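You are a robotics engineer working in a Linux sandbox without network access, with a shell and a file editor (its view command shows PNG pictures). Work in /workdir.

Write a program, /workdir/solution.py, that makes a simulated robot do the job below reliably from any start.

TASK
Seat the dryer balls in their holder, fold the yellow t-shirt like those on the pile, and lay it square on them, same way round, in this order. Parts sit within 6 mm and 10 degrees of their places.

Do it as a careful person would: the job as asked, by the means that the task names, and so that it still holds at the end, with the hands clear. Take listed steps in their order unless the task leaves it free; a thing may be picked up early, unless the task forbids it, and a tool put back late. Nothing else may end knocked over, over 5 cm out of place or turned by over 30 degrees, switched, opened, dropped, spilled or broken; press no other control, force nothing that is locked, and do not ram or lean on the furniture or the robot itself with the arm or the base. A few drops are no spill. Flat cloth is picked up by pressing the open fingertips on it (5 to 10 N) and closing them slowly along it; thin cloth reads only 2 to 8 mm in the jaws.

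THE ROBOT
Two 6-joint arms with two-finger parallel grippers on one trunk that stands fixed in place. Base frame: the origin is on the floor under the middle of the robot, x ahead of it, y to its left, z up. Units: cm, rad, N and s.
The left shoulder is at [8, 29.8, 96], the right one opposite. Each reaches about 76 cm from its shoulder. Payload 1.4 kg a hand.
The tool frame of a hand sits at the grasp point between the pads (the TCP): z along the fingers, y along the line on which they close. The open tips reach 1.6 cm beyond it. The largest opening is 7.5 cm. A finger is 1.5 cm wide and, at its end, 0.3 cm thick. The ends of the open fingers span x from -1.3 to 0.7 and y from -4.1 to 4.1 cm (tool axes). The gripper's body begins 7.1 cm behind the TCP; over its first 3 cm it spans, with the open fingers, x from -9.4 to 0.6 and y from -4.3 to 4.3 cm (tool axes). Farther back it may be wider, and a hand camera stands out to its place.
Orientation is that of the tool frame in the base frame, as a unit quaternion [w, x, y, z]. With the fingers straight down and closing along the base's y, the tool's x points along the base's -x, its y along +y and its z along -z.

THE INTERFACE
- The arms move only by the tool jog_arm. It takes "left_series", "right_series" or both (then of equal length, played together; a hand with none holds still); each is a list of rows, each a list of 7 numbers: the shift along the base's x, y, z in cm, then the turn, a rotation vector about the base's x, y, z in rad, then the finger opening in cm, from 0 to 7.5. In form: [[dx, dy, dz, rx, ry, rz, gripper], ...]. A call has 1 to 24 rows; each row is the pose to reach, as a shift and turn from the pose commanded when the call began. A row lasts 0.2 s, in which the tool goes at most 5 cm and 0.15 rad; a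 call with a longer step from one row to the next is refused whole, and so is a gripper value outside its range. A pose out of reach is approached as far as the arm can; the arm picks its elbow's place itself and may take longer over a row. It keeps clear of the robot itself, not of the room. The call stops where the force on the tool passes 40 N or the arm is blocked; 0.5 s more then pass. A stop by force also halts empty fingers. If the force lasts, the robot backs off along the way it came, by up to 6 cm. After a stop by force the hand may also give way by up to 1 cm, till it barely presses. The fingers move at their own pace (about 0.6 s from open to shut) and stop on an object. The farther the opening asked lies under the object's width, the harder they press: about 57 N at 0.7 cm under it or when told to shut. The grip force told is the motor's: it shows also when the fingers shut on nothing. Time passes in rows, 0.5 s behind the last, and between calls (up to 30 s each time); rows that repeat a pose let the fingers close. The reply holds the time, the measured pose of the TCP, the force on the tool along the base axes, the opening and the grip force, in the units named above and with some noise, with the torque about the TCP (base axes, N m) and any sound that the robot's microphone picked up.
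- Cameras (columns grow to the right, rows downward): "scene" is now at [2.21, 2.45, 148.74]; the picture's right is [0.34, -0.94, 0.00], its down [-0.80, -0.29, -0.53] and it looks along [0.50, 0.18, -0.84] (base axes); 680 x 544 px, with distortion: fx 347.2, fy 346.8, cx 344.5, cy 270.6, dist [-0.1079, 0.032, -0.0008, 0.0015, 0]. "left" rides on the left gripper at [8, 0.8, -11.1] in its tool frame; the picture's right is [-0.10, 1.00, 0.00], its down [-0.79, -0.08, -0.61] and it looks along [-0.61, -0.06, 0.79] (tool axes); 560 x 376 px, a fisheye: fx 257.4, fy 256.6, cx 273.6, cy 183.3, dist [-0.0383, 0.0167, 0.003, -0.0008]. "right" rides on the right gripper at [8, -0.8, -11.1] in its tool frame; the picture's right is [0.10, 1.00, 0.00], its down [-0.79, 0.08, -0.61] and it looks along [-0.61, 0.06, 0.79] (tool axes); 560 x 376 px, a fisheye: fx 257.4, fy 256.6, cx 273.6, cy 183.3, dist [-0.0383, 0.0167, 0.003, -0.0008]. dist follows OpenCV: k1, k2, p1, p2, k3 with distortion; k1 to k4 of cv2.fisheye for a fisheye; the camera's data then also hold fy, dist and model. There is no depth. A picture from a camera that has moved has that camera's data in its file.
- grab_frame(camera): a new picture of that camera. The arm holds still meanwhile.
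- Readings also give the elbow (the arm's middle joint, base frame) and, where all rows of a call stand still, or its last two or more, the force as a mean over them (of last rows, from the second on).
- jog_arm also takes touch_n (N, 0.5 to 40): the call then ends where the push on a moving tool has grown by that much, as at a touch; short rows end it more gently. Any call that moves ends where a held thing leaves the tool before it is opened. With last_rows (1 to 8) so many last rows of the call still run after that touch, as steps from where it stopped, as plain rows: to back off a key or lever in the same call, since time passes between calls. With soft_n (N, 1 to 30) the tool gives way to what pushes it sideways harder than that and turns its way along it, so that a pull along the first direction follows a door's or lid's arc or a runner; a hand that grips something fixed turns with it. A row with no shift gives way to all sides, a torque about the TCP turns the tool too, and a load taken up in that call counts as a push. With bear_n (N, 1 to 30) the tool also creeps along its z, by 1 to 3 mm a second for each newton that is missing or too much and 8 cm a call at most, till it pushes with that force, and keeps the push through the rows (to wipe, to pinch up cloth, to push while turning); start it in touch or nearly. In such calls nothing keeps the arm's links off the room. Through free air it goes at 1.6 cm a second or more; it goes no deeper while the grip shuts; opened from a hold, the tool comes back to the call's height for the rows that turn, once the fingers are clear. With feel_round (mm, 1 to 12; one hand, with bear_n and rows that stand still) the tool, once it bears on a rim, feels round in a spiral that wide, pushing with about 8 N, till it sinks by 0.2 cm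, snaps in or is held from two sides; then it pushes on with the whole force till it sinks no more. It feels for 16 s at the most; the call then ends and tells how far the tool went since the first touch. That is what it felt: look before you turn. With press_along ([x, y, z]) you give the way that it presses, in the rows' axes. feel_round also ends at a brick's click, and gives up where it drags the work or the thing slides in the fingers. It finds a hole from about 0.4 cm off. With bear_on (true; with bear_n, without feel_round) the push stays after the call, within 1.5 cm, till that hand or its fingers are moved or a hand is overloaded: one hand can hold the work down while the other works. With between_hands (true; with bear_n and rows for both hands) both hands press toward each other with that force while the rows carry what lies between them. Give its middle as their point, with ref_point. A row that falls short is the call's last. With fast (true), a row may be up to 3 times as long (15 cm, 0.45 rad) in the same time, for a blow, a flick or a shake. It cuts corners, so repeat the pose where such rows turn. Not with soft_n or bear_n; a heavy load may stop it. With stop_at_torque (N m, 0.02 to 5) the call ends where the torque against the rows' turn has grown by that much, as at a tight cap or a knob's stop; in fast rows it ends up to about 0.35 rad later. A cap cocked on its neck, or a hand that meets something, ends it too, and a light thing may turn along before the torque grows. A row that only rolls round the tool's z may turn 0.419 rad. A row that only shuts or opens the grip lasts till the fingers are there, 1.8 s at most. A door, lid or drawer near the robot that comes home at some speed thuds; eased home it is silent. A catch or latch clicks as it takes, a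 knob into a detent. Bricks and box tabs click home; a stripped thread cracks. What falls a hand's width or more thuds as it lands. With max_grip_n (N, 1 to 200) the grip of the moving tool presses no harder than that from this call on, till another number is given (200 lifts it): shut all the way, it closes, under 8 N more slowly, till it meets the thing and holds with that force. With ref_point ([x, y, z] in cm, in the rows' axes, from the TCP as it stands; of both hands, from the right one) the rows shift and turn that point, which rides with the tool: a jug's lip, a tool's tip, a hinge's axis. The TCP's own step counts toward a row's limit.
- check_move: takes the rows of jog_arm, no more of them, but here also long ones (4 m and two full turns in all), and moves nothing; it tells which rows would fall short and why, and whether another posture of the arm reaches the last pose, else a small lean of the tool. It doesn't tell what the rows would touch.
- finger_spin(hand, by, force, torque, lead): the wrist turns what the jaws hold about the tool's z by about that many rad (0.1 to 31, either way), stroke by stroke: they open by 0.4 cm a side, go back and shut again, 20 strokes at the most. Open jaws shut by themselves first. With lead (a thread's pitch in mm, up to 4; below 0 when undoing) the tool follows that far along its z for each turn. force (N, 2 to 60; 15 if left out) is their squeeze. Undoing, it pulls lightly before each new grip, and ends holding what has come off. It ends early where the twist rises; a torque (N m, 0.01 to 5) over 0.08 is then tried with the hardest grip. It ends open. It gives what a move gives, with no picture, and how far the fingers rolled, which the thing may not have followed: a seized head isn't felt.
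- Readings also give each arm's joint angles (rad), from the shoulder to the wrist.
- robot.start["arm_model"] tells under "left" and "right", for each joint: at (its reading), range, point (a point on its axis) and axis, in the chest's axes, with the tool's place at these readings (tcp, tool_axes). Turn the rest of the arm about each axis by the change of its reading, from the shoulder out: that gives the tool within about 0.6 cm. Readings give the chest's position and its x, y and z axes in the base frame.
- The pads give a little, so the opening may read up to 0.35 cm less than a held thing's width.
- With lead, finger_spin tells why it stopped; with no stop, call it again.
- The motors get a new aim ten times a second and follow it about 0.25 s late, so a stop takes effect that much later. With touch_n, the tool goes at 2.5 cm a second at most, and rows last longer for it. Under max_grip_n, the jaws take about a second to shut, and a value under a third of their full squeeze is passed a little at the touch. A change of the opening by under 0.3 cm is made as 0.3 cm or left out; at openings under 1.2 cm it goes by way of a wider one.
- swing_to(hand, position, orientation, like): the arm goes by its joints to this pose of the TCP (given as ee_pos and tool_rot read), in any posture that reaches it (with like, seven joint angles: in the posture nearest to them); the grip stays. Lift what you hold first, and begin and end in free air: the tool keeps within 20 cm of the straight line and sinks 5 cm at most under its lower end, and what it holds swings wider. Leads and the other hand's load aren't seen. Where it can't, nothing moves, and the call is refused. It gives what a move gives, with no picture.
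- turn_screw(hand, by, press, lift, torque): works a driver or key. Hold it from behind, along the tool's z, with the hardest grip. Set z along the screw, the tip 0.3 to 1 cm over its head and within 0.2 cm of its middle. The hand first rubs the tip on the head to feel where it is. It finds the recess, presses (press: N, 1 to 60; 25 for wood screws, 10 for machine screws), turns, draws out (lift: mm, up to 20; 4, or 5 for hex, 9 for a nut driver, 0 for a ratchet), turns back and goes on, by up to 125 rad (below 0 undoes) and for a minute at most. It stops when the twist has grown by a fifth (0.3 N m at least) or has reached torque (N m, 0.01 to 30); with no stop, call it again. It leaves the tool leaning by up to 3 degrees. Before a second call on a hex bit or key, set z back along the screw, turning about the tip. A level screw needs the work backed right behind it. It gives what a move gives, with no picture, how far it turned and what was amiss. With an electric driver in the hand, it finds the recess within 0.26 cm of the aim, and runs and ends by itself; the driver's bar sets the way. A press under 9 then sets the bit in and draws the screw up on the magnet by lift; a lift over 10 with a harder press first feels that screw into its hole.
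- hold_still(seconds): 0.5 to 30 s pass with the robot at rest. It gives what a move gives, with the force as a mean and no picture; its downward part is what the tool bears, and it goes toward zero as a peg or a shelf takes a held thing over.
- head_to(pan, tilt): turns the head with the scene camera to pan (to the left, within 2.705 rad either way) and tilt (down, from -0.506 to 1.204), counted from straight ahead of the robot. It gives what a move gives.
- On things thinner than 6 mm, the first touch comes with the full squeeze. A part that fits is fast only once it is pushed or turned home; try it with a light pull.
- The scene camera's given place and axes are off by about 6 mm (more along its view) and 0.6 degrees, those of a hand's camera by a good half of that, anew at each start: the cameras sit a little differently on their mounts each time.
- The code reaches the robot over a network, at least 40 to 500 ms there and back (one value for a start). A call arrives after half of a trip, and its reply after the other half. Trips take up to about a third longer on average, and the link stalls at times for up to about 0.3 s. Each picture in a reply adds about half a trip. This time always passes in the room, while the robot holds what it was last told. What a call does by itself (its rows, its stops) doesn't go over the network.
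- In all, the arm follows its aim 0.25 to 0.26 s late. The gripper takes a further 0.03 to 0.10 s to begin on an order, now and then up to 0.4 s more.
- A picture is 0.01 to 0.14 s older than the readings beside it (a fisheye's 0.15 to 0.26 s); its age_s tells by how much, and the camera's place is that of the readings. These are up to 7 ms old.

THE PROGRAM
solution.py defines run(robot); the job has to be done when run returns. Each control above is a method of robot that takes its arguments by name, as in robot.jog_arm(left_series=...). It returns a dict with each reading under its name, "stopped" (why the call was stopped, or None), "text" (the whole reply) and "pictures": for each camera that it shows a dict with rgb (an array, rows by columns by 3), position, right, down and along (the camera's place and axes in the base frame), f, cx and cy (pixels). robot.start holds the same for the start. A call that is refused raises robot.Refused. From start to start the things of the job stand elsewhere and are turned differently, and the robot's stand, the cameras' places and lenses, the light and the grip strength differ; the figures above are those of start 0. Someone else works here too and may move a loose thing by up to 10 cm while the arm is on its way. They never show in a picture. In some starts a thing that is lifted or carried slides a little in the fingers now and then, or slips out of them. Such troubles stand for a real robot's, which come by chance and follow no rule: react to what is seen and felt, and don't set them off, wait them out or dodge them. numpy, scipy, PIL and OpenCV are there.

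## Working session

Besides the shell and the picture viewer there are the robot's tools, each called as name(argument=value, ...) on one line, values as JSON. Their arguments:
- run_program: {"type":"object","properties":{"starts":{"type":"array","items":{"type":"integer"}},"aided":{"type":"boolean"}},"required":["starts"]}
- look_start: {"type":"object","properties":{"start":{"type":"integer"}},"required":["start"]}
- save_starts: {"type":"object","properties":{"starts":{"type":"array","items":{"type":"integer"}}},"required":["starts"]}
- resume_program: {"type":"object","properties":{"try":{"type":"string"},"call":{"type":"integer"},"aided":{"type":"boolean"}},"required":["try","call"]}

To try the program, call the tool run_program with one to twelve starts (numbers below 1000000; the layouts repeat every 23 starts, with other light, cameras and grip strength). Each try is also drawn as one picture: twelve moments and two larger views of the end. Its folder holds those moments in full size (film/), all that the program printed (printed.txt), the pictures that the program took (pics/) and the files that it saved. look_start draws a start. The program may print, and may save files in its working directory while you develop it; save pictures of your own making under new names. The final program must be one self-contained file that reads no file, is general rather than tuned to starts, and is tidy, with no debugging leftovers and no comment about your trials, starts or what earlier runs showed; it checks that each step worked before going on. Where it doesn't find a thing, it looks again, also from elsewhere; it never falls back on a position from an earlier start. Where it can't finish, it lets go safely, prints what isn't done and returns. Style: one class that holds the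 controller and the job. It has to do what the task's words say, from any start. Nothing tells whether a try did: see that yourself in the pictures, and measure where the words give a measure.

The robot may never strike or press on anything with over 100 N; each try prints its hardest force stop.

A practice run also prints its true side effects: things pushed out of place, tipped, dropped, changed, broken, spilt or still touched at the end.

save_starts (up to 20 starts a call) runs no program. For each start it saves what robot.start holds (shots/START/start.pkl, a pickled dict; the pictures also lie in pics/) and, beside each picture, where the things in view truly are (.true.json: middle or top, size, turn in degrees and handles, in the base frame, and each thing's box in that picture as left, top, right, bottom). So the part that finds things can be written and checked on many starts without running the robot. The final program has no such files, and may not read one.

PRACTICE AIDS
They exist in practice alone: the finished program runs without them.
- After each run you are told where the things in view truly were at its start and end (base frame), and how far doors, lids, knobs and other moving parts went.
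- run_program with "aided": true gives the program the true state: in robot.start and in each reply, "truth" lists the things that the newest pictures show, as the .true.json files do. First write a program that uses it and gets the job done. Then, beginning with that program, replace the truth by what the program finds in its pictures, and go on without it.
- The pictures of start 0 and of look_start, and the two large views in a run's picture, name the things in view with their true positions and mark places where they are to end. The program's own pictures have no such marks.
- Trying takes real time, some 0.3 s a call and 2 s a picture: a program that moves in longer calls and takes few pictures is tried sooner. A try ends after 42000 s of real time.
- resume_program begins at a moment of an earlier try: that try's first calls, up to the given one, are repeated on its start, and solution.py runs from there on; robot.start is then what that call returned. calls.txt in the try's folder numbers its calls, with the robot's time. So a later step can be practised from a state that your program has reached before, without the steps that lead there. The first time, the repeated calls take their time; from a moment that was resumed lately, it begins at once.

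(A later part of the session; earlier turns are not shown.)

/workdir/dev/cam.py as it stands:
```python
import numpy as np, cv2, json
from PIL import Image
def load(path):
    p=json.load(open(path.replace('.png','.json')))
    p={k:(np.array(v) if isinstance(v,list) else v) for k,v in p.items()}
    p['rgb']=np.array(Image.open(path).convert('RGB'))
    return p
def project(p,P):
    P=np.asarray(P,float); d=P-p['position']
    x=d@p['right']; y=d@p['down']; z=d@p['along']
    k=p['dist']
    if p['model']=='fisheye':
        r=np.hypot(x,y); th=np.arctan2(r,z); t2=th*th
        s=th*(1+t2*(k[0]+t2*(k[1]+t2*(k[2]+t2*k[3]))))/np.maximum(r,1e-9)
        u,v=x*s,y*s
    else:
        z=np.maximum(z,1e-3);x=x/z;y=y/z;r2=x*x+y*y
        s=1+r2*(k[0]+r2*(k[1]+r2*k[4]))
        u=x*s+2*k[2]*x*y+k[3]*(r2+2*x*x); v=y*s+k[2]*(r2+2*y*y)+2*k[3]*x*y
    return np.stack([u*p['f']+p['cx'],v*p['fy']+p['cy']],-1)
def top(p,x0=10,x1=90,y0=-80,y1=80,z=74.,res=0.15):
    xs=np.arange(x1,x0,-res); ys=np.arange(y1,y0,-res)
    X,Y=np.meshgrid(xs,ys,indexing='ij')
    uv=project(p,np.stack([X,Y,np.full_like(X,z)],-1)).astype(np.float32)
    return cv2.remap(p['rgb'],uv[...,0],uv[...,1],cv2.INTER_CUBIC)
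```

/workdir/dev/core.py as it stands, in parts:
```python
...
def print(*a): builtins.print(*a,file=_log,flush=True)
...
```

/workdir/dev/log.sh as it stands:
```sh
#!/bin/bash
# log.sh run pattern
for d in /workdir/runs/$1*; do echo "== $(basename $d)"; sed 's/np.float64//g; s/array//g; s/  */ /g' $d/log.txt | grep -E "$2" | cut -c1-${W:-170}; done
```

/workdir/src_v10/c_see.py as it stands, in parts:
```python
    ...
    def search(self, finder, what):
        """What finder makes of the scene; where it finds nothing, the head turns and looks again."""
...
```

```bash
cd /workdir && cp -r src src_v11 && python3 - <<'E'
import sys
sys.path.insert(0,'/workdir/dev'); from rep import rep
rep('a_head',"(abs(colour[..., 0] - 0.05) < 0.2) & (abs(colour[..., 1] - 0.1) < 0.25)","(abs(colour[..., 0] - 0.1) < 0.35) & (abs(colour[..., 1] - 0.1) < 0.4)")
E
S=300 C=4 python3 dev/packs.py 048; ls runs | grep ^048; cat dev/packs.py | head -60
```

```text
048_start484
048_start488
048_start491
048_start494
048_start495
048_start496
048_start498
048_start499
048_start501
048_start502
048_start503
048_start505
"""packs.py run... : strip before the half fold, and packet after it"""
import sys,glob,os,re
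sys.path.insert(0,'/workdir/dev')
from cam import *
S=int(os.environ.get('S',300)); cols=int(os.environ.get('C',6)); ims=[]
for d in [d for r in sys.argv[1:] for d in sorted(glob.glob(f'/workdir/runs/{r}*'))]:
    log=open(d+'/log.txt').read()
    if 'HALF' not in log: continue
    i=log.rindex('HALF'); 
    if 'packet' not in log[i:]: continue
    t0=float(re.findall(r'LOOK (\S+)',log[:i])[-1]); t1=float(re.findall(r'LOOK (\S+)',log[i:])[0])
    x0,y0,w0=map(float,re.findall(r'axis \[\s*(\S+)\s+(\S+)\s*\] (\S+)',log[:i])[-1]); x0+=18*np.cos(np.radians(w0)); y0+=18*np.sin(np.radians(w0))
    x1,y1,w1=map(float,re.findall(r'packet \[\s*(\S+)\s+(\S+)\s*\] (\S+)',log[i:])[0])
    ts=[float(l.split()[1]) for l in open(d+'/calls.txt') if 'grab_frame' in l]
    ps=sorted(p for p in glob.glob(d+'/pics/*.png') if not os.path.basename(p).startswith('000')); ts=ts[len(ts)-len(ps):]
    ts,ps=zip(*[(u,p) for u,p in zip(ts,ps) if 'scene' in p]); row=[]
    for t,x,y,D,cut in ((t0,x0,y0,44,0.16),(t1,x1,y1,30,0.04)):
        k=min(range(len(ts)),key=lambda k:abs(ts[k]-t-0.3)+(9 if ts[k]<t-0.06 else 0))
        im=top(load(ps[k]),x0=x-D/2,x1=x+D/2,y0=y-D/2,y1=y+D/2,res=D/S,z=75)[:S,:S]
        im=np.clip(im*(205/np.percentile(im,90)),0,255).astype(np.uint8)[:,int(cut*S):S-int(cut*S)].copy()
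        cv2.putText(im,os.path.basename(d).replace('start','')+' '+os.path.basename(ps[k])[:3],(3,11),0,0.4,(255,0,0),1); row.append(im)
    ims.append(np.hstack(row))
while len(ims)%cols: ims.append(ims[0]*0)
Image.fromarray(np.vstack([np.hstack(ims[i:i+cols]) for i in range(0,len(ims),cols)])).save('/tmp/a.png')
```

View /tmp/a.png

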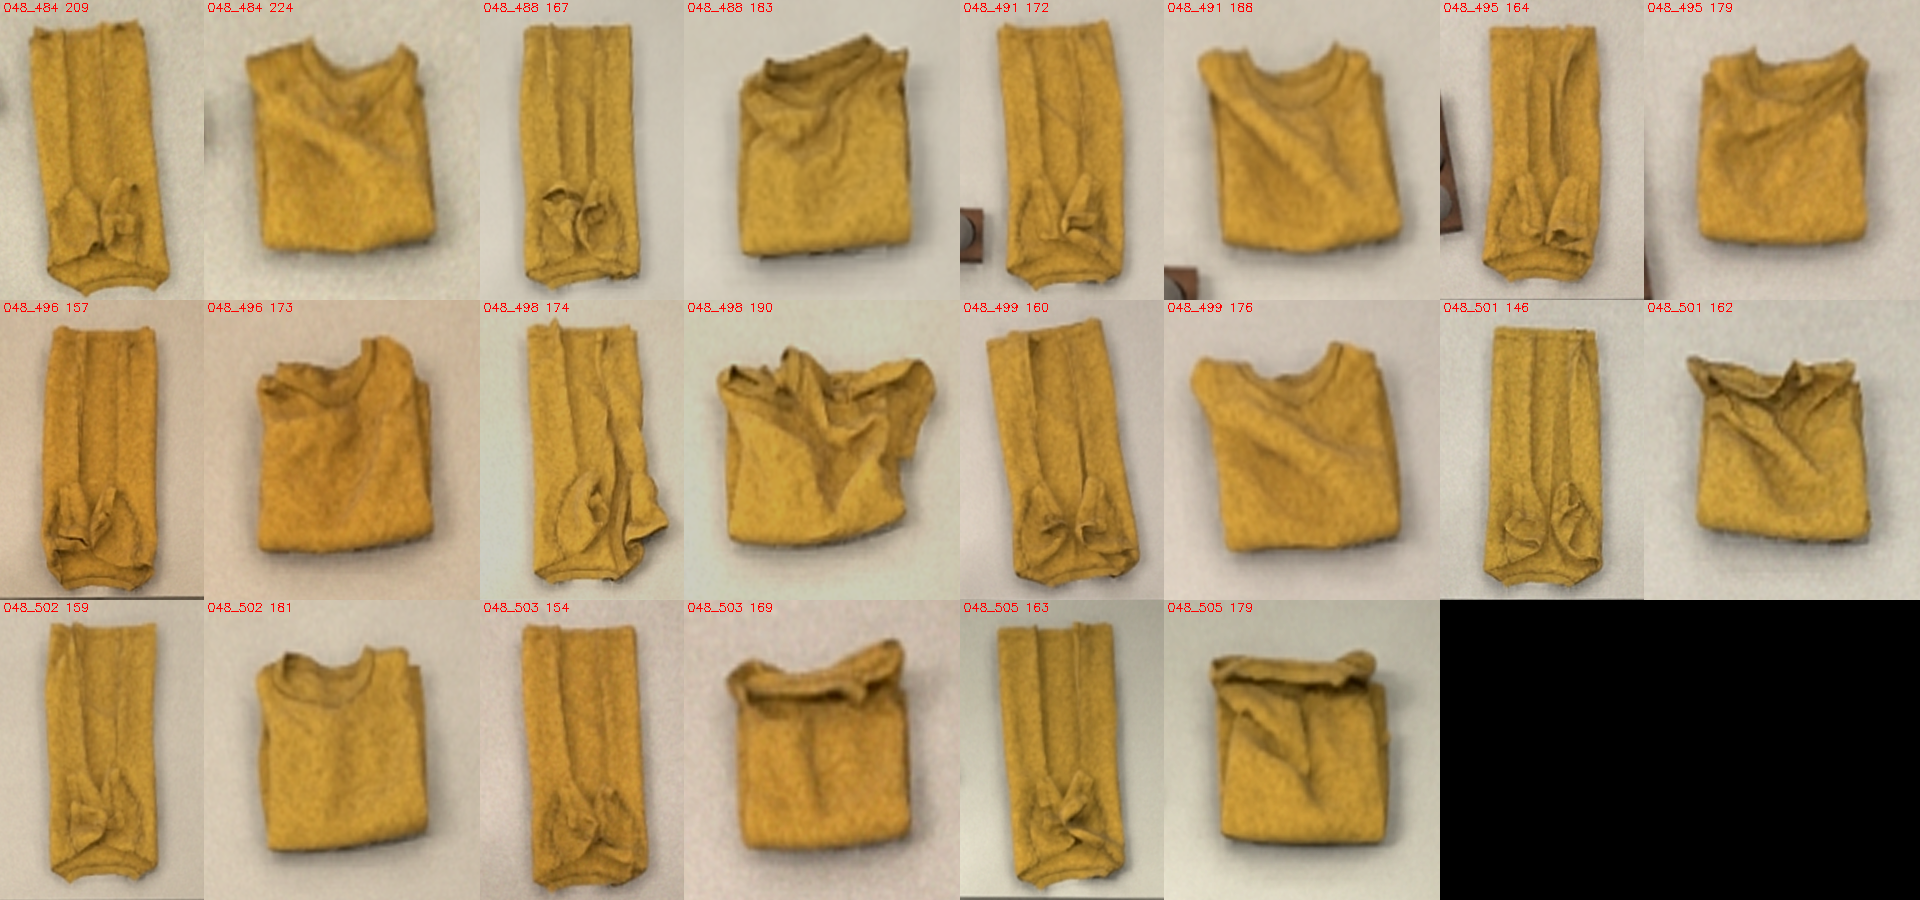

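```bash
cd /workdir && S=320 C=6 D=32 P='[-2]' Z=79.5 python3 dev/ends.py 048; cp /tmp/a.png /tmp/b.png; python3 - <<'E'
import glob
from PIL import Image
import numpy as np
ims=[]
for d in sorted(glob.glob('/workdir/runs/048_*')):
    ps=sorted(glob.glob(d+'/pics/*right.png'))
    if '494' in d: continue
    row=[np.array(Image.open(p).convert('RGB'))[20:230,100:460] for p in ps[-2:]]
    ims.append(np.hstack(row))
while len(ims)%3: ims.append(ims[0]*0)
Image.fromarray(np.vstack([np.hstack(ims[i:i+3]) for i in range(0,len(ims),3)])).save('/tmp/a.png')
E
W=200 dev/log.sh 048 'PRESS'
```

```text
== 048_start484
== 048_start488
== 048_start491
PRESS [ 38.2 -68. 79.2] [ 38.2 -68.1 78.9] [-1.4, 2.0, 6.7]
PRESS [ 44.9 -68.4 79.6] [ 45.1 -68.6 79.4] [-3.4, 2.5, 9.7]
== 048_start494
== 048_start495
PRESS [ 42.5 -41.1 78.9] [ 42.5 -41.1 78.8] [-2.6, 1.6, 7.5]
PRESS [ 48.3 -38.2 79. ] [ 48.4 -38.2 78.9] [0.2, 0.0, 7.6]
== 048_start496
PRESS [ 50.4 -40. 78.9] [ 50.5 -39.9 78.9] [-1.9, 0.6, 7.3]
PRESS [ 57. -40.2 79.4] [ 57.3 -40.1 79. ] [-3.3, -0.1, 8.2]
== 048_start498
== 048_start499
PRESS [ 44.5 -48. 78.9] [ 44.6 -48.1 78.6] [-1.3, 0.3, 5.3]
PRESS [ 50.4 -50.9 79.3] [ 50.4 -51. 79.1] [-3.4, 1.6, 8.4]
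== 048_start501
== 048_start502
PRESS [ 52.3 -39.1 79.2] [ 52.3 -39.1 78.9] [-3.9, -0.5, 8.6]
PRESS [ 58.5 -37.1 79.4] [ 58.7 -37.1 79.1] [-3.3, -0.6, 9.3]
== 048_start503
PRESS [ 44.8 -56.8 79.1] [ 44.9 -56.8 78.9] [-2.7, 1.2, 5.9]
PRESS [ 50.8 -53.7 79.1] [ 50.9 -53.7 78.8] [-1.1, 0.5, 7.9]
== 048_start505
PRESS [ 47.1 -52.8 79.2] [ 47.1 -52.9 79. ] [-0.8, 0.6, 6.3]
PRESS [ 53.3 -50.3 79.5] [ 53.4 -50.3 79.2] [-3.8, 1.0, 8.2]
```

View /tmp/b.png

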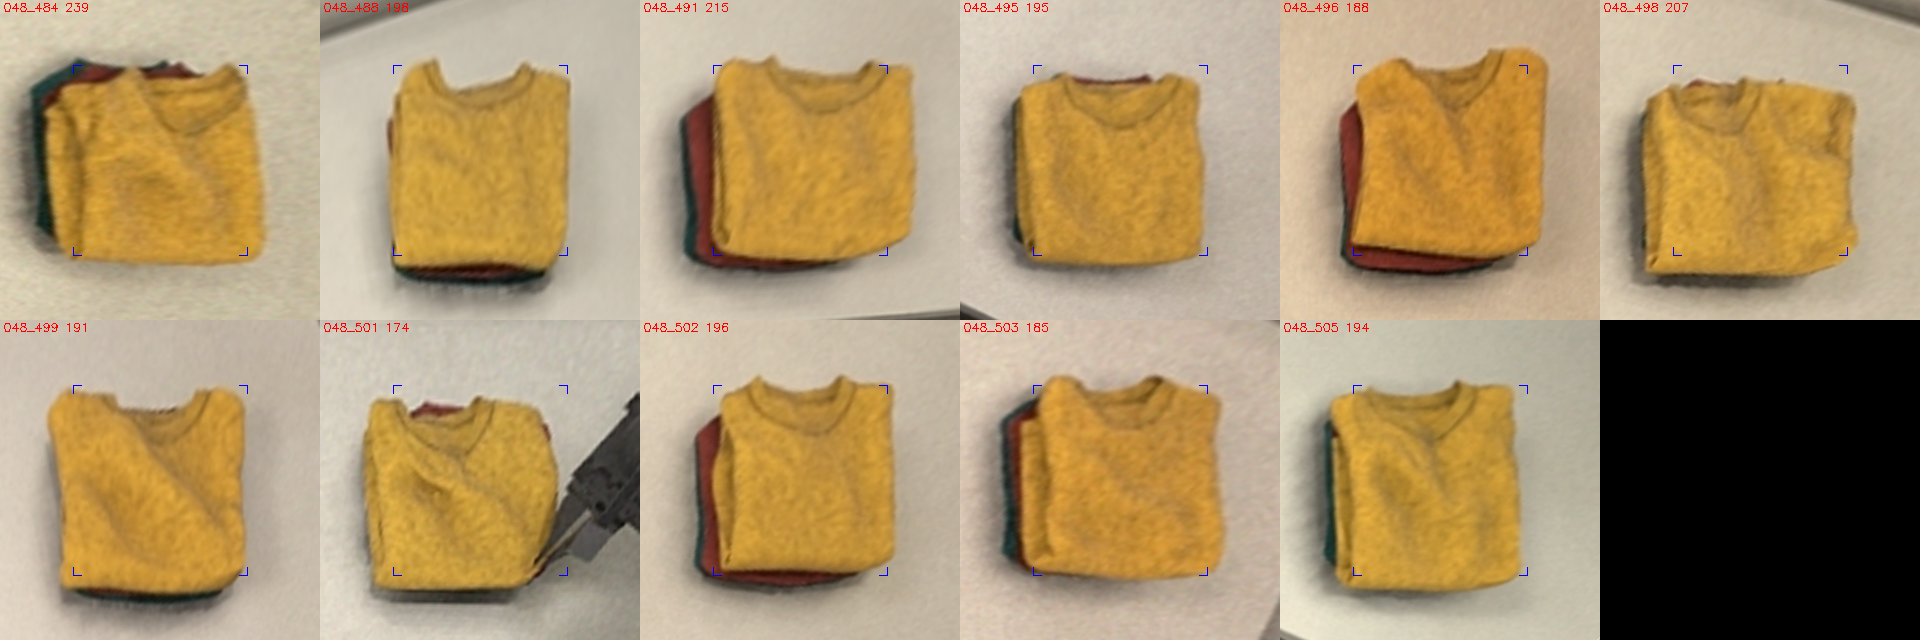

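View /tmp/a.png

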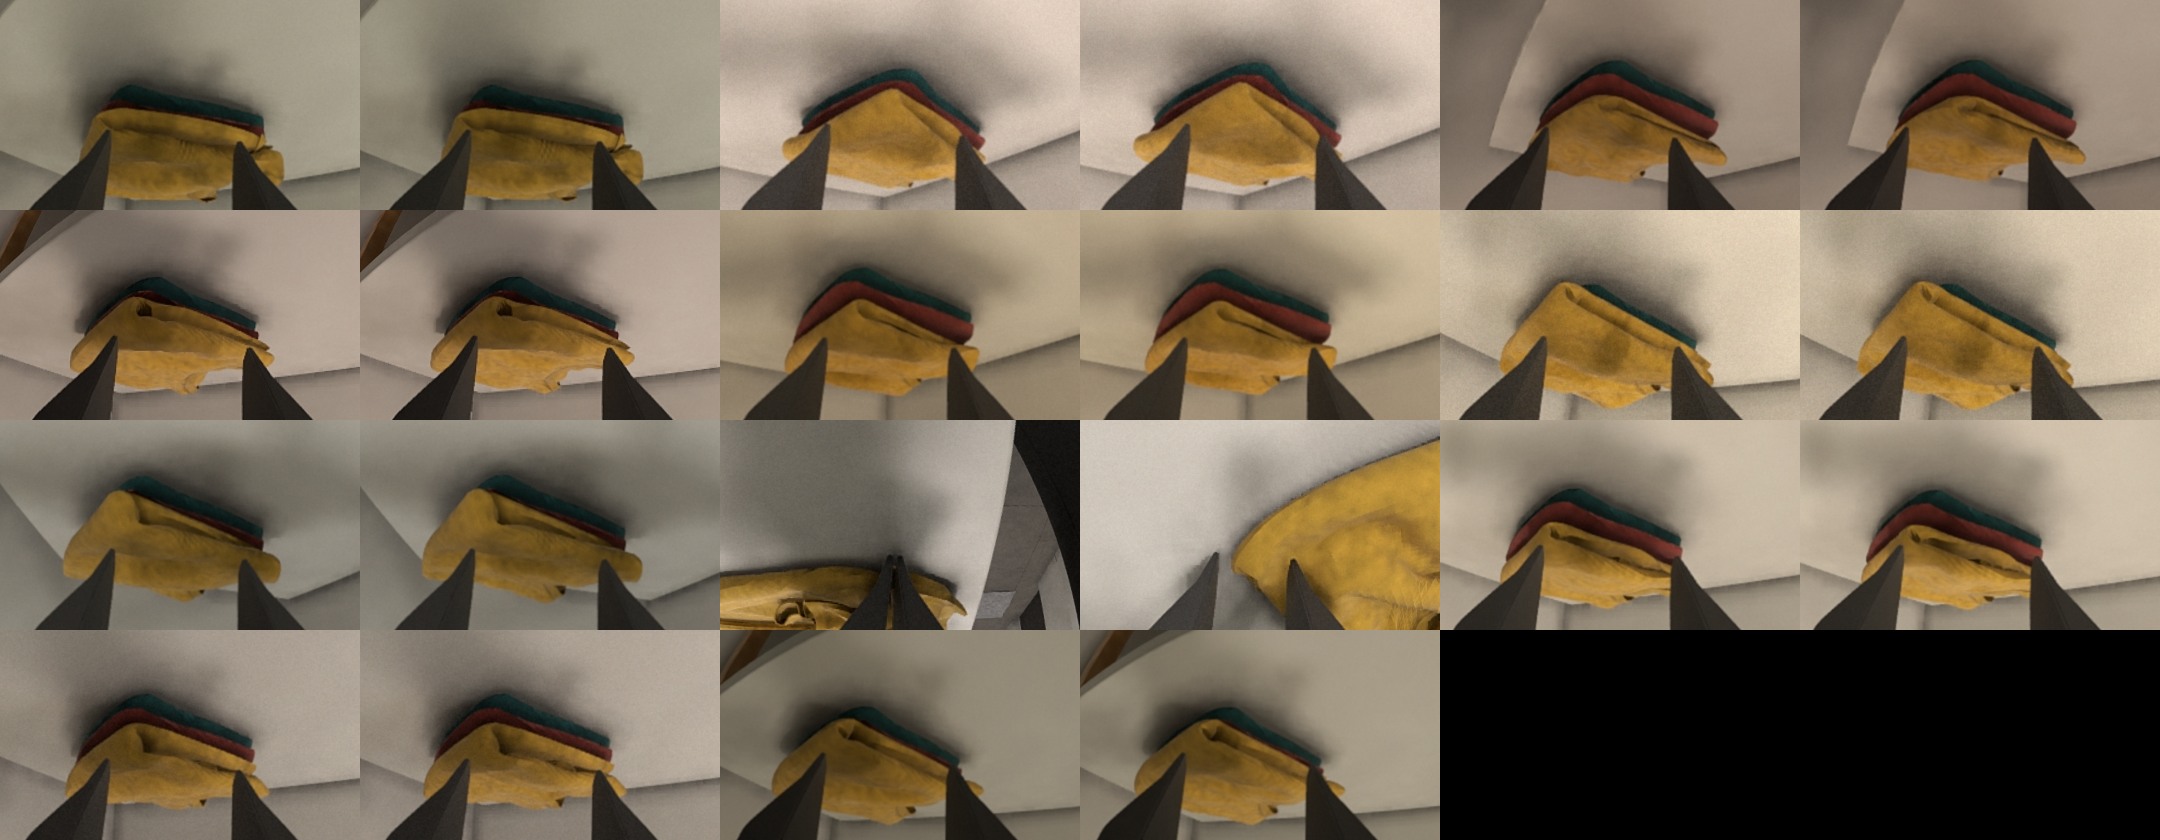

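```bash
cd /workdir && python3 dev/sides.py 048_start498 048_start484; grep -vE 'stance|touch|drawn|shift|closed' runs/048_start498/log.txt | sed -n '/STROKE\|SIDE/,$p' | cut -c1-220 | head -70
```

```text
STROKE right extent 18.45 len 14
  stroked [(array([ 40.7, -23.7,  74.8]), [0.1, 0.6, -0.1]), (array([39.5,  3.2, 74.5]), [-1.8, 2.4, 8.8])]
LOOK 207.8 2170 area 1102 [{'centre': [46.8, -2.2, 74.3], 'corners': [[64.8, 12.7, 74.6], [37.7, 19.2, 75.1], [36.0, -22.5, 75.3], [66.9, -15.2, 75.2]], 'top_z': 75.9, 'own_corners': [[64.8, 12.7, 74.6], [66.6, -15.4, 74
  axis [66.4 -2.4] 181.7 L 37.27 [(2, 14.0, 14.6), (8, 13.2, 14.4), (14, 13.6, 14.6), (20, 18.4, 14.7), (26, 22.2, 17.9), (31, 18.1, 19.6)]
  body [66.4 -2.5] 183.2 misfit 0.27 38.25
  axis [66.4 -2.4] 181.7 L 37.27 [(2, 14.0, 14.6), (8, 13.2, 14.4), (14, 13.6, 14.6), (20, 18.4, 14.7), (26, 22.2, 17.9), (31, 18.1, 19.6)]
  body [66.4 -2.5] 183.2 misfit 0.27 38.25
  axis [66.4 -2.4] 181.7 L 37.27 [(2, 14.0, 14.6), (8, 13.2, 14.4), (14, 13.6, 14.6), (20, 18.4, 14.7), (26, 22.2, 17.9), (31, 18.1, 19.6)]
  body [66.4 -2.5] 183.2 misfit 0.27 38.25
SIDE left left 1.71 12.78 6.62 r 61.29
SIDE left right 26.07 21.35 3.05 r 57.87
  fold edge [ 9.5  9.5  9.5  9.5  9.5  9.5  9.6  9.5  9.6  9.8 10.1 10.4 10.7 10.7] dragged 0.84 [array([39.8,  1.5, 77.1]), array([64.6,  5.7, 76.9])]
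  more {'left': np.float64(1.980438820784432), 'right': np.float64(3.07690401910709)} {'left': 8.1, 'right': 8.7}
  fold edge [8.4 8.4 8.4 8.4 8.2 8.  8.  8.1 8.1 8.2 8.5 8.5 8.7 9. ] dragged 0.84 [array([39.8, -1.6, 76.9]), array([64.7,  3.7, 76.8])]
  more {'left': np.float64(0.07030679241973203), 'right': np.float64(0.0)} {'left': 8.1, 'right': 8.7}
LOOK 242.1 2743 area 831 [{'centre': [47.7, -3.8, 74.6], 'corners': [[67.9, 6.4, 74.7], [31.2, 6.0, 75.2], [36.4, -20.9, 75.8], [67.2, -15.0, 74.2]], 'top_z': 77.5, 'own_corners': [[67.1, 2.8, 76.7], [67.2, -15.0, 74.2],
  edges [8.8 9.  9.3 9.2 9.3 9.3 9.2 9.1 9.1 9.2 9.  9.3 9.4 9.5 9.8 9.9] [13.6 13.  12.6 16.8]
  excess {'left': np.float64(0.36458632488992393), 'right': np.float64(0.37096474068078145)}
  axis [67.5 -4.9] 174.7 L 38.06 [(2, 10.9, 11.5), (8, 10.6, 11.9), (14, 10.0, 12.5), (20, 8.8, 13.2), (26, 7.9, 18.2), (31, 7.6, 18.1)]
  body [67.5 -2.5] 178.7 misfit 0.15 37.69
  axis [67.5 -4.9] 174.7 L 38.06 [(2, 10.9, 11.5), (8, 10.6, 11.9), (14, 10.0, 12.5), (20, 8.8, 13.2), (26, 7.9, 18.2), (31, 7.6, 18.1)]
  body [67.5 -2.5] 178.7 misfit 0.15 37.69
SIDE right right 1.07 12.15 6.15 r 62.14
SIDE right left 29.74 18.2 8.18 r 59.04
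  fold edge [ 8.4  8.5  8.9  9.   9.2  9.2  9.1 -0.7 -1.5 -1.5 -1.5 -1.5 -1.5  7.4] dragged 1.53 [array([ 37.2, -10.6,  76.9]), array([66.9, -8.6, 77.2])]
  more {'right': np.float64(2.7469356802481766), 'left': np.float64(0.0)} {'right': np.float64(7.759600029879663), 'left': np.float64(9.687886480252336)}
  fold edge [ 6.8  7.3  7.5  7.8  8.   8.2  8.3 -0.7 -1.5 -1.5 -1.5 -1.5 -1.5  7.4] dragged 1.51 [array([ 37.2, -10.5,  76.9]), array([67. , -5.9, 77.2])]
  more {'right': np.float64(0.0), 'left': np.float64(0.0)} {'right': np.float64(7.759600029879663), 'left': np.float64(9.687886480252336)}
LOOK 274.9 3327 area 583 [{'centre': [47.9, -3.1, 74.9], 'corners': [[68.4, 5.3, 74.7], [31.1, 4.3, 75.2], [29.7, -5.7, 75.3], [67.3, -10.0, 74.8]], 'top_z': 78.1, 'own_corners': [[67.6, 1.7, 76.7], [65.9, -5.2, 76.2], [
  edges [ 8.2  8.4  8.7  8.9  9.2  9.2  9.   9.1  9.3  9.2  9.8 10.1 10.5 10.8 10.8  7.7] [7.5 7.3 6.5 6. ]
  excess {'right': np.float64(-0.20970453029565483), 'left': np.float64(-0.03611863444847252)}
  axis [68.  -2.7] 179.53 L 38.0 [(2, 7.7, 7.9), (8, 7.6, 8.6), (14, 7.4, 8.6), (20, 6.9, 8.9), (26, 6.5, 9.5), (31, 6.4, 10.0)]
SLIDE {'left': array([54. ,  3.2]), 'right': array([53.9, -8.4])} [ 3.9 -0. ]
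  slid {'left': array([-0.6,  0.4,  0. ]), 'right': array([-0.6,  0.1,  0. ])} [([-3.9, 3.3, 4.9], np.float64(75.0)), ([-4.6, -3.7, 5.5], np.float64(75.4))]
  slid {'left': array([-0.6,  0.3,  0. ]), 'right': array([-0.6, -0.1,  0. ])} [([2.8, -0.2, 5.4], np.float64(75.0)), ([0.6, -1.2, 6.0], np.float64(75.6))]
  slid {'left': array([-0.5,  0.3,  0. ]), 'right': array([-0.5, -0.1,  0. ])} [([2.4, -0.4, 4.7], np.float64(75.1)), ([2.0, -0.9, 4.6], np.float64(75.7))]
LOOK 291.9 3561 area 603 [{'centre': [52.4, -3.4, 74.9], 'corners': [[72.6, 5.6, 74.6], [35.8, 5.1, 75.3], [37.1, -10.2, 74.7], [71.7, -9.9, 74.7]], 'top_z': 77.6, 'own_corners': [[71.9, 1.9, 76.7], [70.2, -5.0, 76.2], [
  packet [53.8 -2.8] -43.08 L 35.6 W 35.04 fill 0.48
  axis [72.  -2.4] 180.8 L 36.91 [(2, 7.6, 8.0), (8, 7.7, 8.7), (14, 7.2, 8.6), (20, 6.9, 9.3), (26, 7.0, 11.6), (31, 7.2, 10.6)]
HALF left 36.91 pull 13.27 34.51 -5.14
HALF right 36.91 pull 13.27 30.61 8.86
  hem -0.47 [-8.4  7. ]
LOOK 322.0 4122 area 320 [{'centre': [51.0, -1.9, 75.6], 'corners': [[59.6, 6.2, 74.6], [42.4, 6.4, 76.2], [44.8, -11.2, 75.6], [59.2, -13.2, 75.7]], 'top_z': 79.7, 'own_corners': [[58.9, 2.7, 76.4], [57.7, -5.0, 75.8], 
  packet [51.4 -3.5] -4.25 L 19.38 W 21.46 fill 0.77
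SURVEY 322.0 4124 edge 31.6 holder [59.2 22.5] 176.97 0.66 pile [ 60.2 -54.1] 16.5 0.92
LOOK 322.0 4126 area 317 [{'centre': [51.0, -1.9, 75.6], 'corners': [[59.6, 6.2, 74.6], [42.4, 6.4, 76.2], [44.8, -11.2, 75.6], [59.2, -13.2, 75.7]], 'top_z': 79.7, 'own_corners': [[58.9, 2.7, 76.4], [57.7, -5.0, 75.8], 
  packet [51.1 -3.4] -4.14 L 19.19 W 21.26 fill 0.78
  tow bend 4 0.4 ok True len 54.43 max x 65.77 r 61.71
DRAG [ 45.2 -10.4] [ 58.1 -61.6] turn 20.64 lift 14.5
LOOK 341.6 4487 area 358 [{'centre': [62.1, -48.7, 79.0], 'corners': [[64.4, -36.6, 77.9], [50.9, -44.7, 77.3], [60.6, -59.9, 80.7], [72.3, -54.3, 78.7]], 'top_z': 81.9, 'own_corners': [[68.3, -40.7, 78.0], [71.0, -51.0,
  packet [ 61.5 -49.3] 27.58 L 18.39 W 21.61 fill 0.9
WATCH [2.5 4.3] 11.08 18.39 21.61
LOOK 344.2 4557 area 370 [{'centre': [58.7, -52.4, 79.5], 'corners': [[62.3, -40.4, 80.7], [47.5, -47.4, 78.4], [52.9, -62.2, 80.1], [68.7, -59.0, 79.1]], 'top_z': 82.4, 'own_corners': [[65.5, -45.0, 80.2], [67.5, -55.5,
  packet [ 58.7 -53.2] 20.79 L 19.13 W 21.35 fill 0.91
WATCH [-1.2  1.3] 4.29 19.13 21.35
LOOK 346.9 4643 area 375 [{'centre': [58.2, -52.7, 79.4], 'corners': [[64.3, -41.7, 77.9], [47.3, -47.0, 78.1], [51.7, -62.2, 80.0], [67.7, -60.0, 79.1]], 'top_z': 82.2, 'own_corners': [[65.3, -45.8, 80.1], [66.8, -56.4,
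  packet [ 58.1 -53.6] 16.54 L 19.48 W 21.17 fill 0.91
WATCH [-1.9  1.1] 0.04 19.48 21.17
LOOK 352.3 4692 area 381 [{'centre': [58.2, -52.7, 79.3], 'corners': [[62.4, -40.9, 80.6], [47.4, -47.0, 78.0], [52.3, -63.3, 80.6], [67.7, -60.0, 79.1]], 'top_z': 81.8, 'own_corners': [[65.3, -45.8, 80.1], [66.8, -56.4,
  packet [ 58.1 -53.6] 17.12 L 19.69 W 21.29 fill 0.91
WATCH [-1.9  1.1] 0.62 19.69 21.29
RESULT [-1.9  1.1] 0.62 19.69 21.29
LOOK 359.8 4711 area 382 [{'centre': [58.2, -52.7, 79.3], 'corners': [[62.4, -40.9, 80.6], [47.4, -47.0, 78.0], [52.3, -63.3, 80.6], [67.7, -60.0, 79.1]], 'top_z': 81.8, 'own_corners': [[65.3, -45.8, 80.1], [66.8, -56.4,
  packet [ 58.1 -53.6] 17.11 L 19.81 W 21.29 fill 0.9
WATCH [-1.9  1.1] 0.61 19.81 21.29
```

View /tmp/a.png

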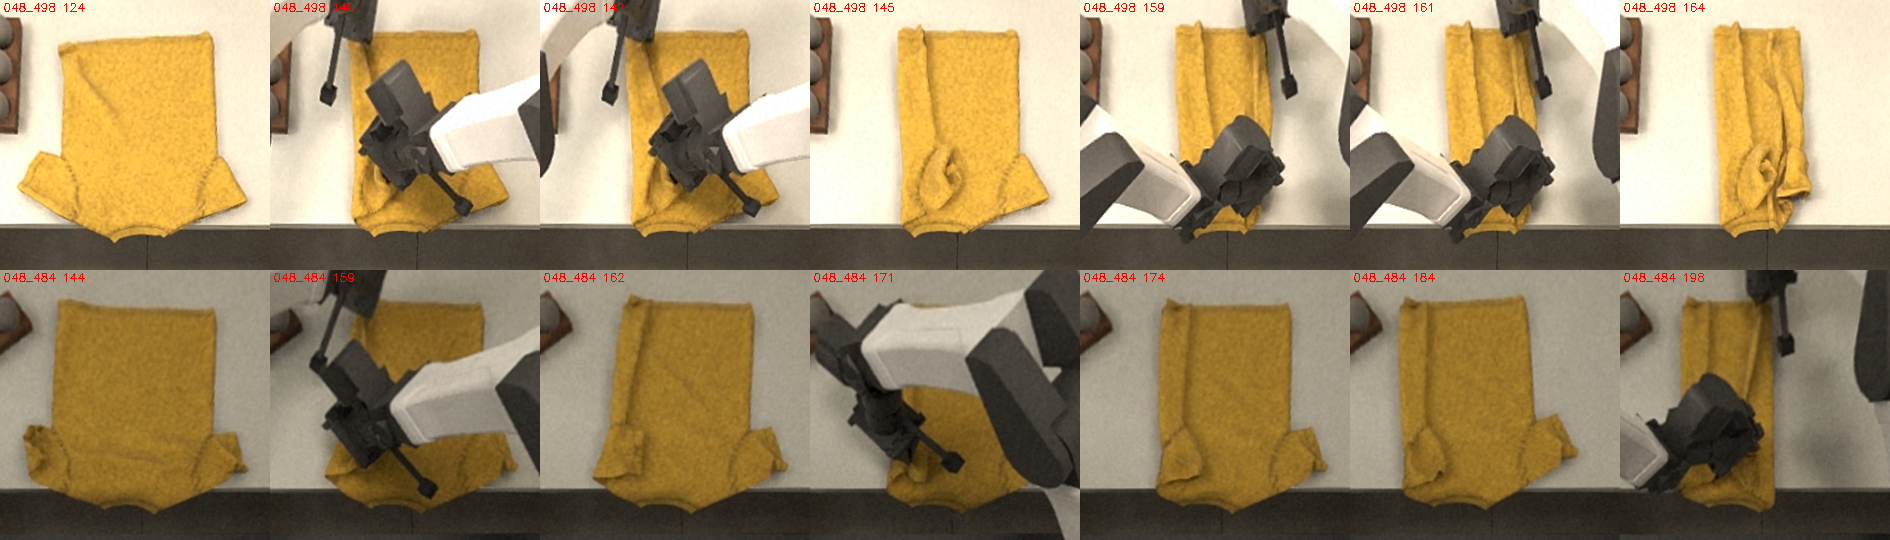

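```bash
cd /workdir && cat > dev/slv.py <<'E'
import sys,glob,re,os
import numpy as np
for d in [d for r in sys.argv[1:] for d in sorted(glob.glob(f'/workdir/runs/{r}*'))]:
    L=open(d+'/log.txt').read().splitlines(); cur=None; out=[]
    for i,l in enumerate(L):
        m=re.match(r'SIDE (\w+) (\w+) (\S+) (\S+) (\S+) r (\S+)',l)
        if m and m[1]!=m[2]:
            cur=dict(side=m[1],a=float(m[3]),b=float(m[4]),end=float(m[5]),r=float(m[6]),more=[],seen=[],hand=m[2],line=0)
        if cur and 'fold edge' in l:
            e=np.array(re.search(r'\[(.*?)\]',l)[1].split(),float); cur['seen'].append(int((e[-5:]>4).sum())); cur['dr']=float(re.search(r'dragged (\S+)',l)[1])
        if cur and l.startswith('  more'):
            v=re.findall(r"'%s': (?:np.float64\()?([-\d.e]+)"%cur['hand'],l)
            if len(v)==2:
                allv=[float(x) for x in re.findall(r"': (?:np.float64\()?([-\d.e]+)",l.split('} {')[0])]
                cur['more'].append(float(v[0]) if max(allv)>=0.8 else 0); cur['line']=float(v[1])
        if cur and l.startswith('  edges'):
            e=np.array(re.search(r'\[(.*?)\]',l)[1].split(),float)
            fin=cur['end']-sum(cur['more'])
            out.append(f"{cur['side'][0]} b{cur['b']:.1f} ln{cur['line']:.1f} end{cur['end']:.1f}>{fin:.1f} K{fin+cur['b']-2*e[11:15].max():.1f} seen{cur['seen']} e{e[11:15].max():.1f}"); cur=None
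    ax=[l for l in L if l.startswith('  axis')]
    k=[i for i,l in enumerate(L) if l.startswith('HALF')]
    if k:
        ax=[l for l in L[:k[0]] if l.startswith('  axis')][-1]
        t=eval(ax[ax.index('[('):])
        print(os.path.basename(d)[:3],os.path.basename(d)[9:],' | '.join(out),'||',t[0][1:],t[4][1:],t[5][1:])
E
python3 dev/slv.py 046 047 048
```

```text
046 437 r b20.7 ln7.8 end1.1>0.2 K2.8 seen[5, 5] e9.0 | l b18.2 ln7.6 end3.6>3.6 K4.6 seen[5] e8.6 || (7.4, 8.5) (6.8, 8.4) (6.6, 8.4)
046 438 l b17.5 ln7.8 end4.3>2.9 K1.8 seen[5, 5] e9.3 | r b18.5 ln6.6 end3.3>2.3 K4.8 seen[5, 5] e8.0 || (8.9, 8.7) (8.9, 6.4) (9.3, 6.0)
046 439 l b20.1 ln7.8 end1.7>1.7 K4.2 seen[5, 5] e8.8 | r b19.7 ln7.6 end2.1>2.1 K7.2 seen[5] e7.3 || (7.8, 8.7) (7.3, 7.5) (8.0, 6.9)
046 441 l b20.8 ln7.8 end1.0>0.2 K1.6 seen[5, 5] e9.7 | r b18.1 ln6.6 end3.6>3.6 K4.6 seen[4] e8.6 || (7.7, 8.4) (8.0, 8.9) (8.3, 8.3)
046 442 l b21.9 ln7.8 end-0.1>-0.1 K4.2 seen[5] e8.8 | r b20.5 ln8.5 end1.3>1.3 K3.0 seen[5, 5] e9.4 || (8.2, 8.0) (6.6, 8.1) (6.3, 7.9)
046 445 l b19.8 ln7.8 end2.0>1.3 K3.5 seen[5, 5] e8.8 | r b18.5 ln7.2 end3.3>1.2 K4.7 seen[5, 5] e7.5 || (8.2, 8.4) (7.4, 8.2) (7.8, 8.2)
046 446 l b18.9 ln7.8 end2.9>2.3 K3.5 seen[5, 5] e8.9 | r b18.6 ln7.2 end3.2>2.6 K7.2 seen[5, 5] e7.0 || (7.5, 7.5) (10.3, 5.9) (11.5, 5.4)
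046 449 l b17.8 ln7.8 end4.0>2.2 K2.7 seen[5, 5] e8.7 | r b18.6 ln7.6 end3.2>3.2 K3.8 seen[5, 5] e9.0 || (7.6, 7.9) (7.5, 7.8) (7.6, 7.4)
046 452 l b21.1 ln7.8 end0.8>0.8 K3.6 seen[5, 5] e9.1 | r b21.2 ln8.4 end0.6>0.6 K3.2 seen[5] e9.3 || (7.3, 8.1) (6.8, 7.1) (7.3, 7.2)
046 453 l b21.0 ln7.8 end0.8>0.8 K6.2 seen[5] e7.8 | r b20.0 ln8.8 end1.8>1.8 K1.0 seen[5, 5] e10.4 || (8.0, 8.0) (6.2, 8.6) (6.2, 8.8)
046 456 r b20.8 ln7.8 end1.0>0.9 K4.1 seen[5, 5] e8.8 | l b20.2 ln8.4 end1.6>1.1 K1.9 seen[5, 5] e9.7 || (8.0, 7.9) (8.4, 7.0) (8.8, 6.7)
046 459 l b20.7 ln7.8 end1.1>-0.2 K3.0 seen[5, 5] e8.8 | r b19.2 ln8.0 end2.6>2.6 K3.4 seen[5, 5] e9.2 || (7.5, 7.8) (7.2, 7.6) (6.9, 7.6)
047 460 r b18.1 ln7.8 end3.7>3.7 K4.6 seen[4] e8.6 | l b21.3 ln8.4 end0.5>0.5 K5.8 seen[5, 5] e8.0 || (8.1, 8.4) (7.0, 7.1) (7.0, 7.4)
047 462 l b21.4 ln7.8 end0.4>0.4 K5.6 seen[5, 5] e8.1 | r b20.8 ln8.4 end1.0>1.0 K4.4 seen[5] e8.7 || (8.0, 8.2) (7.4, 7.5) (6.5, 7.0)
047 463 l b21.6 ln7.8 end0.2>0.2 K3.6 seen[5] e9.1 | r b20.2 ln8.8 end1.6>0.2 K3.2 seen[5, 5] e8.6 || (7.8, 7.9) (6.6, 8.3) (6.9, 8.3)
047 464 l b20.6 ln7.8 end1.2>-1.3 K2.7 seen[5, 5] e8.3 | r b21.0 ln7.5 end0.8>-0.9 K4.9 seen[5, 5] e7.6 || (7.8, 8.0) (7.6, 7.1) (7.9, 7.0)
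047 466 l b21.3 ln7.8 end0.5>0.5 K2.4 seen[5, 5] e9.7 | r b20.6 ln7.4 end1.2>0.2 K3.4 seen[5, 5] e8.7 || (7.9, 8.1) (8.0, 7.9) (8.3, 7.7)
047 467 r b17.1 ln7.8 end4.8>4.8 K2.8 seen[4] e9.5 | l b20.5 ln7.2 end1.3>1.3 K4.0 seen[5] e8.9 || (7.1, 7.6) (7.1, 8.5) (7.7, 8.4)
047 468 l b22.1 ln7.8 end-0.3>-2.2 K3.0 seen[5, 5] e8.5 | r b14.1 ln7.1 end7.7>3.7 K1.8 seen[2, 3] e8.0 || (7.0, 6.2) (10.1, 6.9) (10.6, 5.8)
047 469 l b19.6 ln7.8 end2.2>2.2 K3.8 seen[5] e9.0 | r b19.6 ln7.3 end2.2>2.2 K8.2 seen[5] e6.8 || (7.4, 7.4) (7.6, 8.2) (8.6, 8.7)
047 470 r b20.4 ln7.8 end1.4>0.0 K3.9 seen[5, 5] e8.3 | l b21.4 ln7.5 end0.4>0.4 K4.2 seen[5] e8.8 || (7.4, 7.4) (6.7, 7.6) (6.6, 7.7)
047 474 r b19.3 ln7.8 end2.5>1.4 K3.4 seen[5, 5] e8.7 | l b20.5 ln7.7 end1.3>1.3 K6.6 seen[5, 5] e7.6 || (8.2, 8.3) (7.3, 7.2) (7.5, 7.4)
047 477 r b18.1 ln7.8 end3.7>3.7 K6.0 seen[2] e7.9 | l b21.5 ln8.2 end0.3>0.3 K6.6 seen[5] e7.6 || (7.9, 8.1) (6.7, 7.5) (6.6, 7.8)
047 481 l b20.6 ln7.8 end1.2>1.2 K5.0 seen[5] e8.4 | r b20.8 ln8.5 end1.0>1.0 K7.8 seen[5] e7.0 || (7.1, 7.6) (6.7, 7.5) (7.0, 7.3)
048 484 l b17.6 ln0.0 end6.8>6.8 K-3.0 seen[4] e13.7 | l b11.8 ln8.7 end5.8>5.8 K-0.9 seen[3] e9.2 | r b19.9 ln7.7 end2.5>2.5 K5.0 seen[5] e8.7 || (8.4, 8.0) (9.3, 7.5) (9.6, 7.4)
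048 488 l b19.7 ln8.7 end4.7>4.7 K5.0 seen[5] e9.7 | r b20.4 ln9.1 end4.8>3.6 K3.0 seen[5, 5] e10.5 || (7.7, 7.8) (8.4, 7.6) (9.0, 7.7)
048 491 l b20.2 ln8.7 end4.2>4.1 K5.9 seen[5, 5] e9.2 | r b20.4 ln8.5 end3.6>3.6 K3.9 seen[5, 5] e10.0 || (8.2, 8.0) (8.2, 8.5) (8.7, 8.2)
048 495 l b19.6 ln8.7 end4.8>2.6 K3.0 seen[5, 5] e9.6 | r b19.2 ln8.2 end4.2>4.2 K5.8 seen[4] e8.8 || (7.7, 7.5) (7.9, 8.3) (8.3, 7.9)
048 496 l b20.2 ln8.7 end4.2>3.6 K4.2 seen[5, 5] e9.8 | r b21.2 ln9.5 end4.8>1.8 K2.6 seen[5, 5] e10.2 || (7.5, 7.7) (8.7, 8.0) (8.8, 8.0)
048 498 l b21.4 ln8.7 end3.0>-0.0 K1.7 seen[5, 5] e9.8 | r b18.2 ln9.7 end8.2>8.2 K4.8 seen[1, 1] e10.8 || (7.6, 8.0) (7.0, 11.6) (7.2, 10.6)
048 499 l b20.8 ln8.7 end3.6>0.1 K3.1 seen[4, 5] e8.9 | r b20.3 ln9.8 end6.3>3.2 K2.9 seen[3, 4] e10.3 || (8.5, 8.5) (8.8, 8.5) (9.4, 8.7)
048 501 l b21.2 ln8.7 end3.2>3.2 K6.8 seen[5] e8.8 | r b20.1 ln9.9 end6.7>6.7 K5.0 seen[4] e10.9 || (7.7, 7.5) (7.6, 9.0) (7.8, 9.0)
048 502 r b20.4 ln8.7 end4.0>2.0 K1.4 seen[5, 5] e10.5 | l b21.5 ln9.8 end5.1>5.1 K6.6 seen[5] e10.0 || (7.8, 7.6) (7.5, 7.8) (7.4, 8.0)
048 503 r b18.3 ln8.7 end6.1>6.1 K4.8 seen[3] e9.8 | l b21.2 ln8.5 end2.8>2.8 K4.3 seen[5] e9.9 || (8.4, 8.2) (7.5, 8.8) (7.8, 9.0)
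048 505 l b21.5 ln8.7 end2.9>2.9 K4.6 seen[5, 5] e9.9 | r b21.0 ln9.5 end5.1>4.1 K3.9 seen[5, 5] e10.6 || (8.2, 8.3) (8.1, 7.9) (8.0, 8.0)
```

```bash
cd /workdir && python3 dev/land.py 048; grep LOOK runs/048_start484/log.txt | tail -1 | cut -c1-900; ls runs/048_start484 runs/048_start484/film
```

```text
484 L1 ('50.3', '-68.6', '36.75') turn 37.0 bend 4 0.4 True 58
    est   0.6,0.9 x0.2 7d 19.2x21.9 | -0.7,0.8 x1.1 1d 19.5x21.5 | -1.,0.6 x1.1 4d 19.7x21.8 | -1.,0.6 x1.1 4d 19.7x21.8 | -1.,0.6 x1.1 4d 19.8x21.6
488 L5 ('62.4', '-40.4', '-18.75') turn -25.89 bend 16 0.24 True 62
    est   0.5,1.3 x0.6 -1d 20.0x17.4 | -0.7,0.5 x0.8 1d 20.7x17.9 | -0.9,0.1 x0.7 -1d 20.8x17.8 | -0.9,0.1 x0.7 -1d 20.8x17.8 | -0.9,0.1 x0.7 -1d 20.8x17.8
491 L8 ('40.8', '-68.5', '-5.25') turn -9.51 bend 4 0.4 True 65
    est   0.3,-1.4 x-1.2 -9d 21.0x19.8 | 0.7,-2. x-1.9 -4d 19.8x19.9 | 0.9,-2.1 x-2.1 -2d 19.5x20.0 | 0.9,-2.4 x-2.3 1d 19.9x20.1 | -0.3,-1.5 x-0.8 -1d 20.2x20.0 | -0.3,-1.5 x-0.8 -1d 20.2x20.0 | -0.2,-1.4 x-0.8 -1d 20.1x19.9
    true  [[-8.9  7.4] [-8.9 -9. ] [ 8.2 -9.9] [ 8.5  8.3]] neck [ 9.2 -2.6] c [-0.6 -1.3] top 3.4 0.3 dyaw 0.2
495 L12 ('44.7', '-39.4', '24.75') turn 24.69 bend 4 0.4 True 28
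    est   0.5,1.6 x0.8 7d 18.8x18.6 | -1.1,1.2 x1.6 1d 18.9x18.6 | -1.2,1.1 x1.6 1d 18.9x18.8 | -1.2,1.1 x1.6 1d 18.9x18.8 | -1.2,1.1 x1.6 1d 19.0x18.8
    true  [[  6.7  10.1] [-10.5   8.4] [ -9.9  -7.5] [  7.5  -7. ]] neck [7.9 0.8] c [-1.7  0.8] top 3.3 0.28 dyaw -0.8
496 L13 ('53.7', '-40.4', '-1.5') turn -9.2 bend 4 0.4 True 53
    est   1.3,-0.1 x-1.0 -3d 20.7x19.0 | 0.8,-0.9 x-1.2 1d 20.5x19.4 | 0.6,-1.2 x-1.3 0d 20.5x19.5 | 0.6,-1.2 x-1.3 0d 20.5x19.5 | 0.5,-1.2 x-1.2 1d 20.9x19.6
498 L15 ('60.2', '-54.1', '16.5') turn 20.64 bend 4 0.4 True 54
    est   2.5,4.3 x1.3 11d 18.4x21.6 | -1.2,1.3 x1.8 4d 19.1x21.4 | -1.9,1.1 x2.1 0d 19.5x21.2 | -1.9,1.1 x2.1 1d 19.7x21.3 | -1.9,1.1 x2.1 1d 19.7x21.3 | -1.9,1.1 x2.1 1d 19.8x21.3
499 L16 ('47.7', '-51.1', '-25.5') turn -33.34 bend 4 0.4 True 65
    est   0.,2.3 x1.6 -2d 20.3x19.3 | -1.,1.2 x1.6 -0d 20.2x19.5 | -1.3,0.9 x1.6 1d 20.6x19.4 | -1.3,0.9 x1.6 1d 20.6x19.4 | -1.3,0.9 x1.6 1d 20.9x19.5
    true  [[ -9.7   9.3] [-10.2  -7.4] [  6.1  -8.1] [  5.8  11. ]] neck [7.4 0.6] c [-1.8  0.8] top 3.3 0.29 dyaw 0.5
501 L18 ('50.4', '-38.7', '0.0') turn 0.83 bend 4 0.4 True 44
    est   0.9,3.3 x1.7 4d 19.3x19.1 | -1.6,1.9 x2.5 2d 19.4x19.0 | -1.8,1.8 x2.5 3d 19.8x19.2 | -1.8,1.8 x2.5 3d 19.8x19.2
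502 L19 ('55.2', '-37.1', '16.5') turn 11.75 bend 4 0.4 True 47
    est   1.3,1.1 x-0.1 -4d 19.1x17.6 | 0.4,-0.3 x-0.5 1d 18.9x17.7 | 0.3,-0.5 x-0.6 1d 19.3x18.1 | 0.3,-0.5 x-0.6 1d 19.3x18.1 | 0.3,-0.5 x-0.6 1d 19.1x18.1
    true  [[ 8.8  7.4] [-9.1  7.2] [-8.6 -8.6] [ 8.5 -8.8]] neck [9.1 0.5] c [-0.3 -0.4] top 3.2 0.27 dyaw -1.5
503 L20 ('47.9', '-54.6', '27.0') turn 21.2 bend 4 0.4 True 55
    est   0.8,0.9 x0.1 -1d 20.3x20.7 | 0.,-0.1 x-0.1 -0d 20.0x20.7 | 0.,-0. x-0.0 -0d 19.9x20.5 | 0.,-0. x-0.0 -0d 19.9x20.5 | 0.1,0. x-0.1 -0d 20.2x20.2
    true  [[  9.5   8.1] [ -8.5   8.4] [ -9.3  -7.7] [  8.6 -10.3]] neck [9.1 0.5] c [-0.4 -0.2] top 3.3 0.3 dyaw 0.0
505 L22 ('49.8', '-51.3', '23.25') turn 22.63 bend 4 0.4 True 48
    est   1.3,2.6 x0.9 6d 20.0x18.8 | -0.9,1.3 x1.6 3d 20.5x18.6 | -0.9,1.3 x1.6 2d 20.5x18.6 | -0.9,1.3 x1.6 2d 20.5x18.6 | -0.9,1.3 x1.6 3d 20.6x18.6
LOOK 509.3 5921 area 379 [{'centre': [48.3, -67.1, 79.5], 'corners': [[49.7, -55.0, 80.6], [36.6, -66.0, 79.2], [46.2, -78.6, 79.7], [60.2, -67.9, 79.5]], 'top_z': 82.2, 'own_corners': [[50.6, -58.5, 79.1], [55.4, -63.6, 79.8], [48.3, -70.2, 78.9], [51.7, -61.9, 80.3]], 'lies_open': 0.28, 'neck': [56.3, -63.0, 79.7]}]
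runs/048_start484:
calls.txt
film
film.png
log.txt
pics
printed.txt
solution.py

runs/048_start484/film:
00_0s.png
01_43s.png
02_74s.png
03_122s.png
04_171s.png
05_218s.png
06_304s.png
07_373s.png
08_412s.png
09_467s.png
10_490s.png
11_519s.png
```

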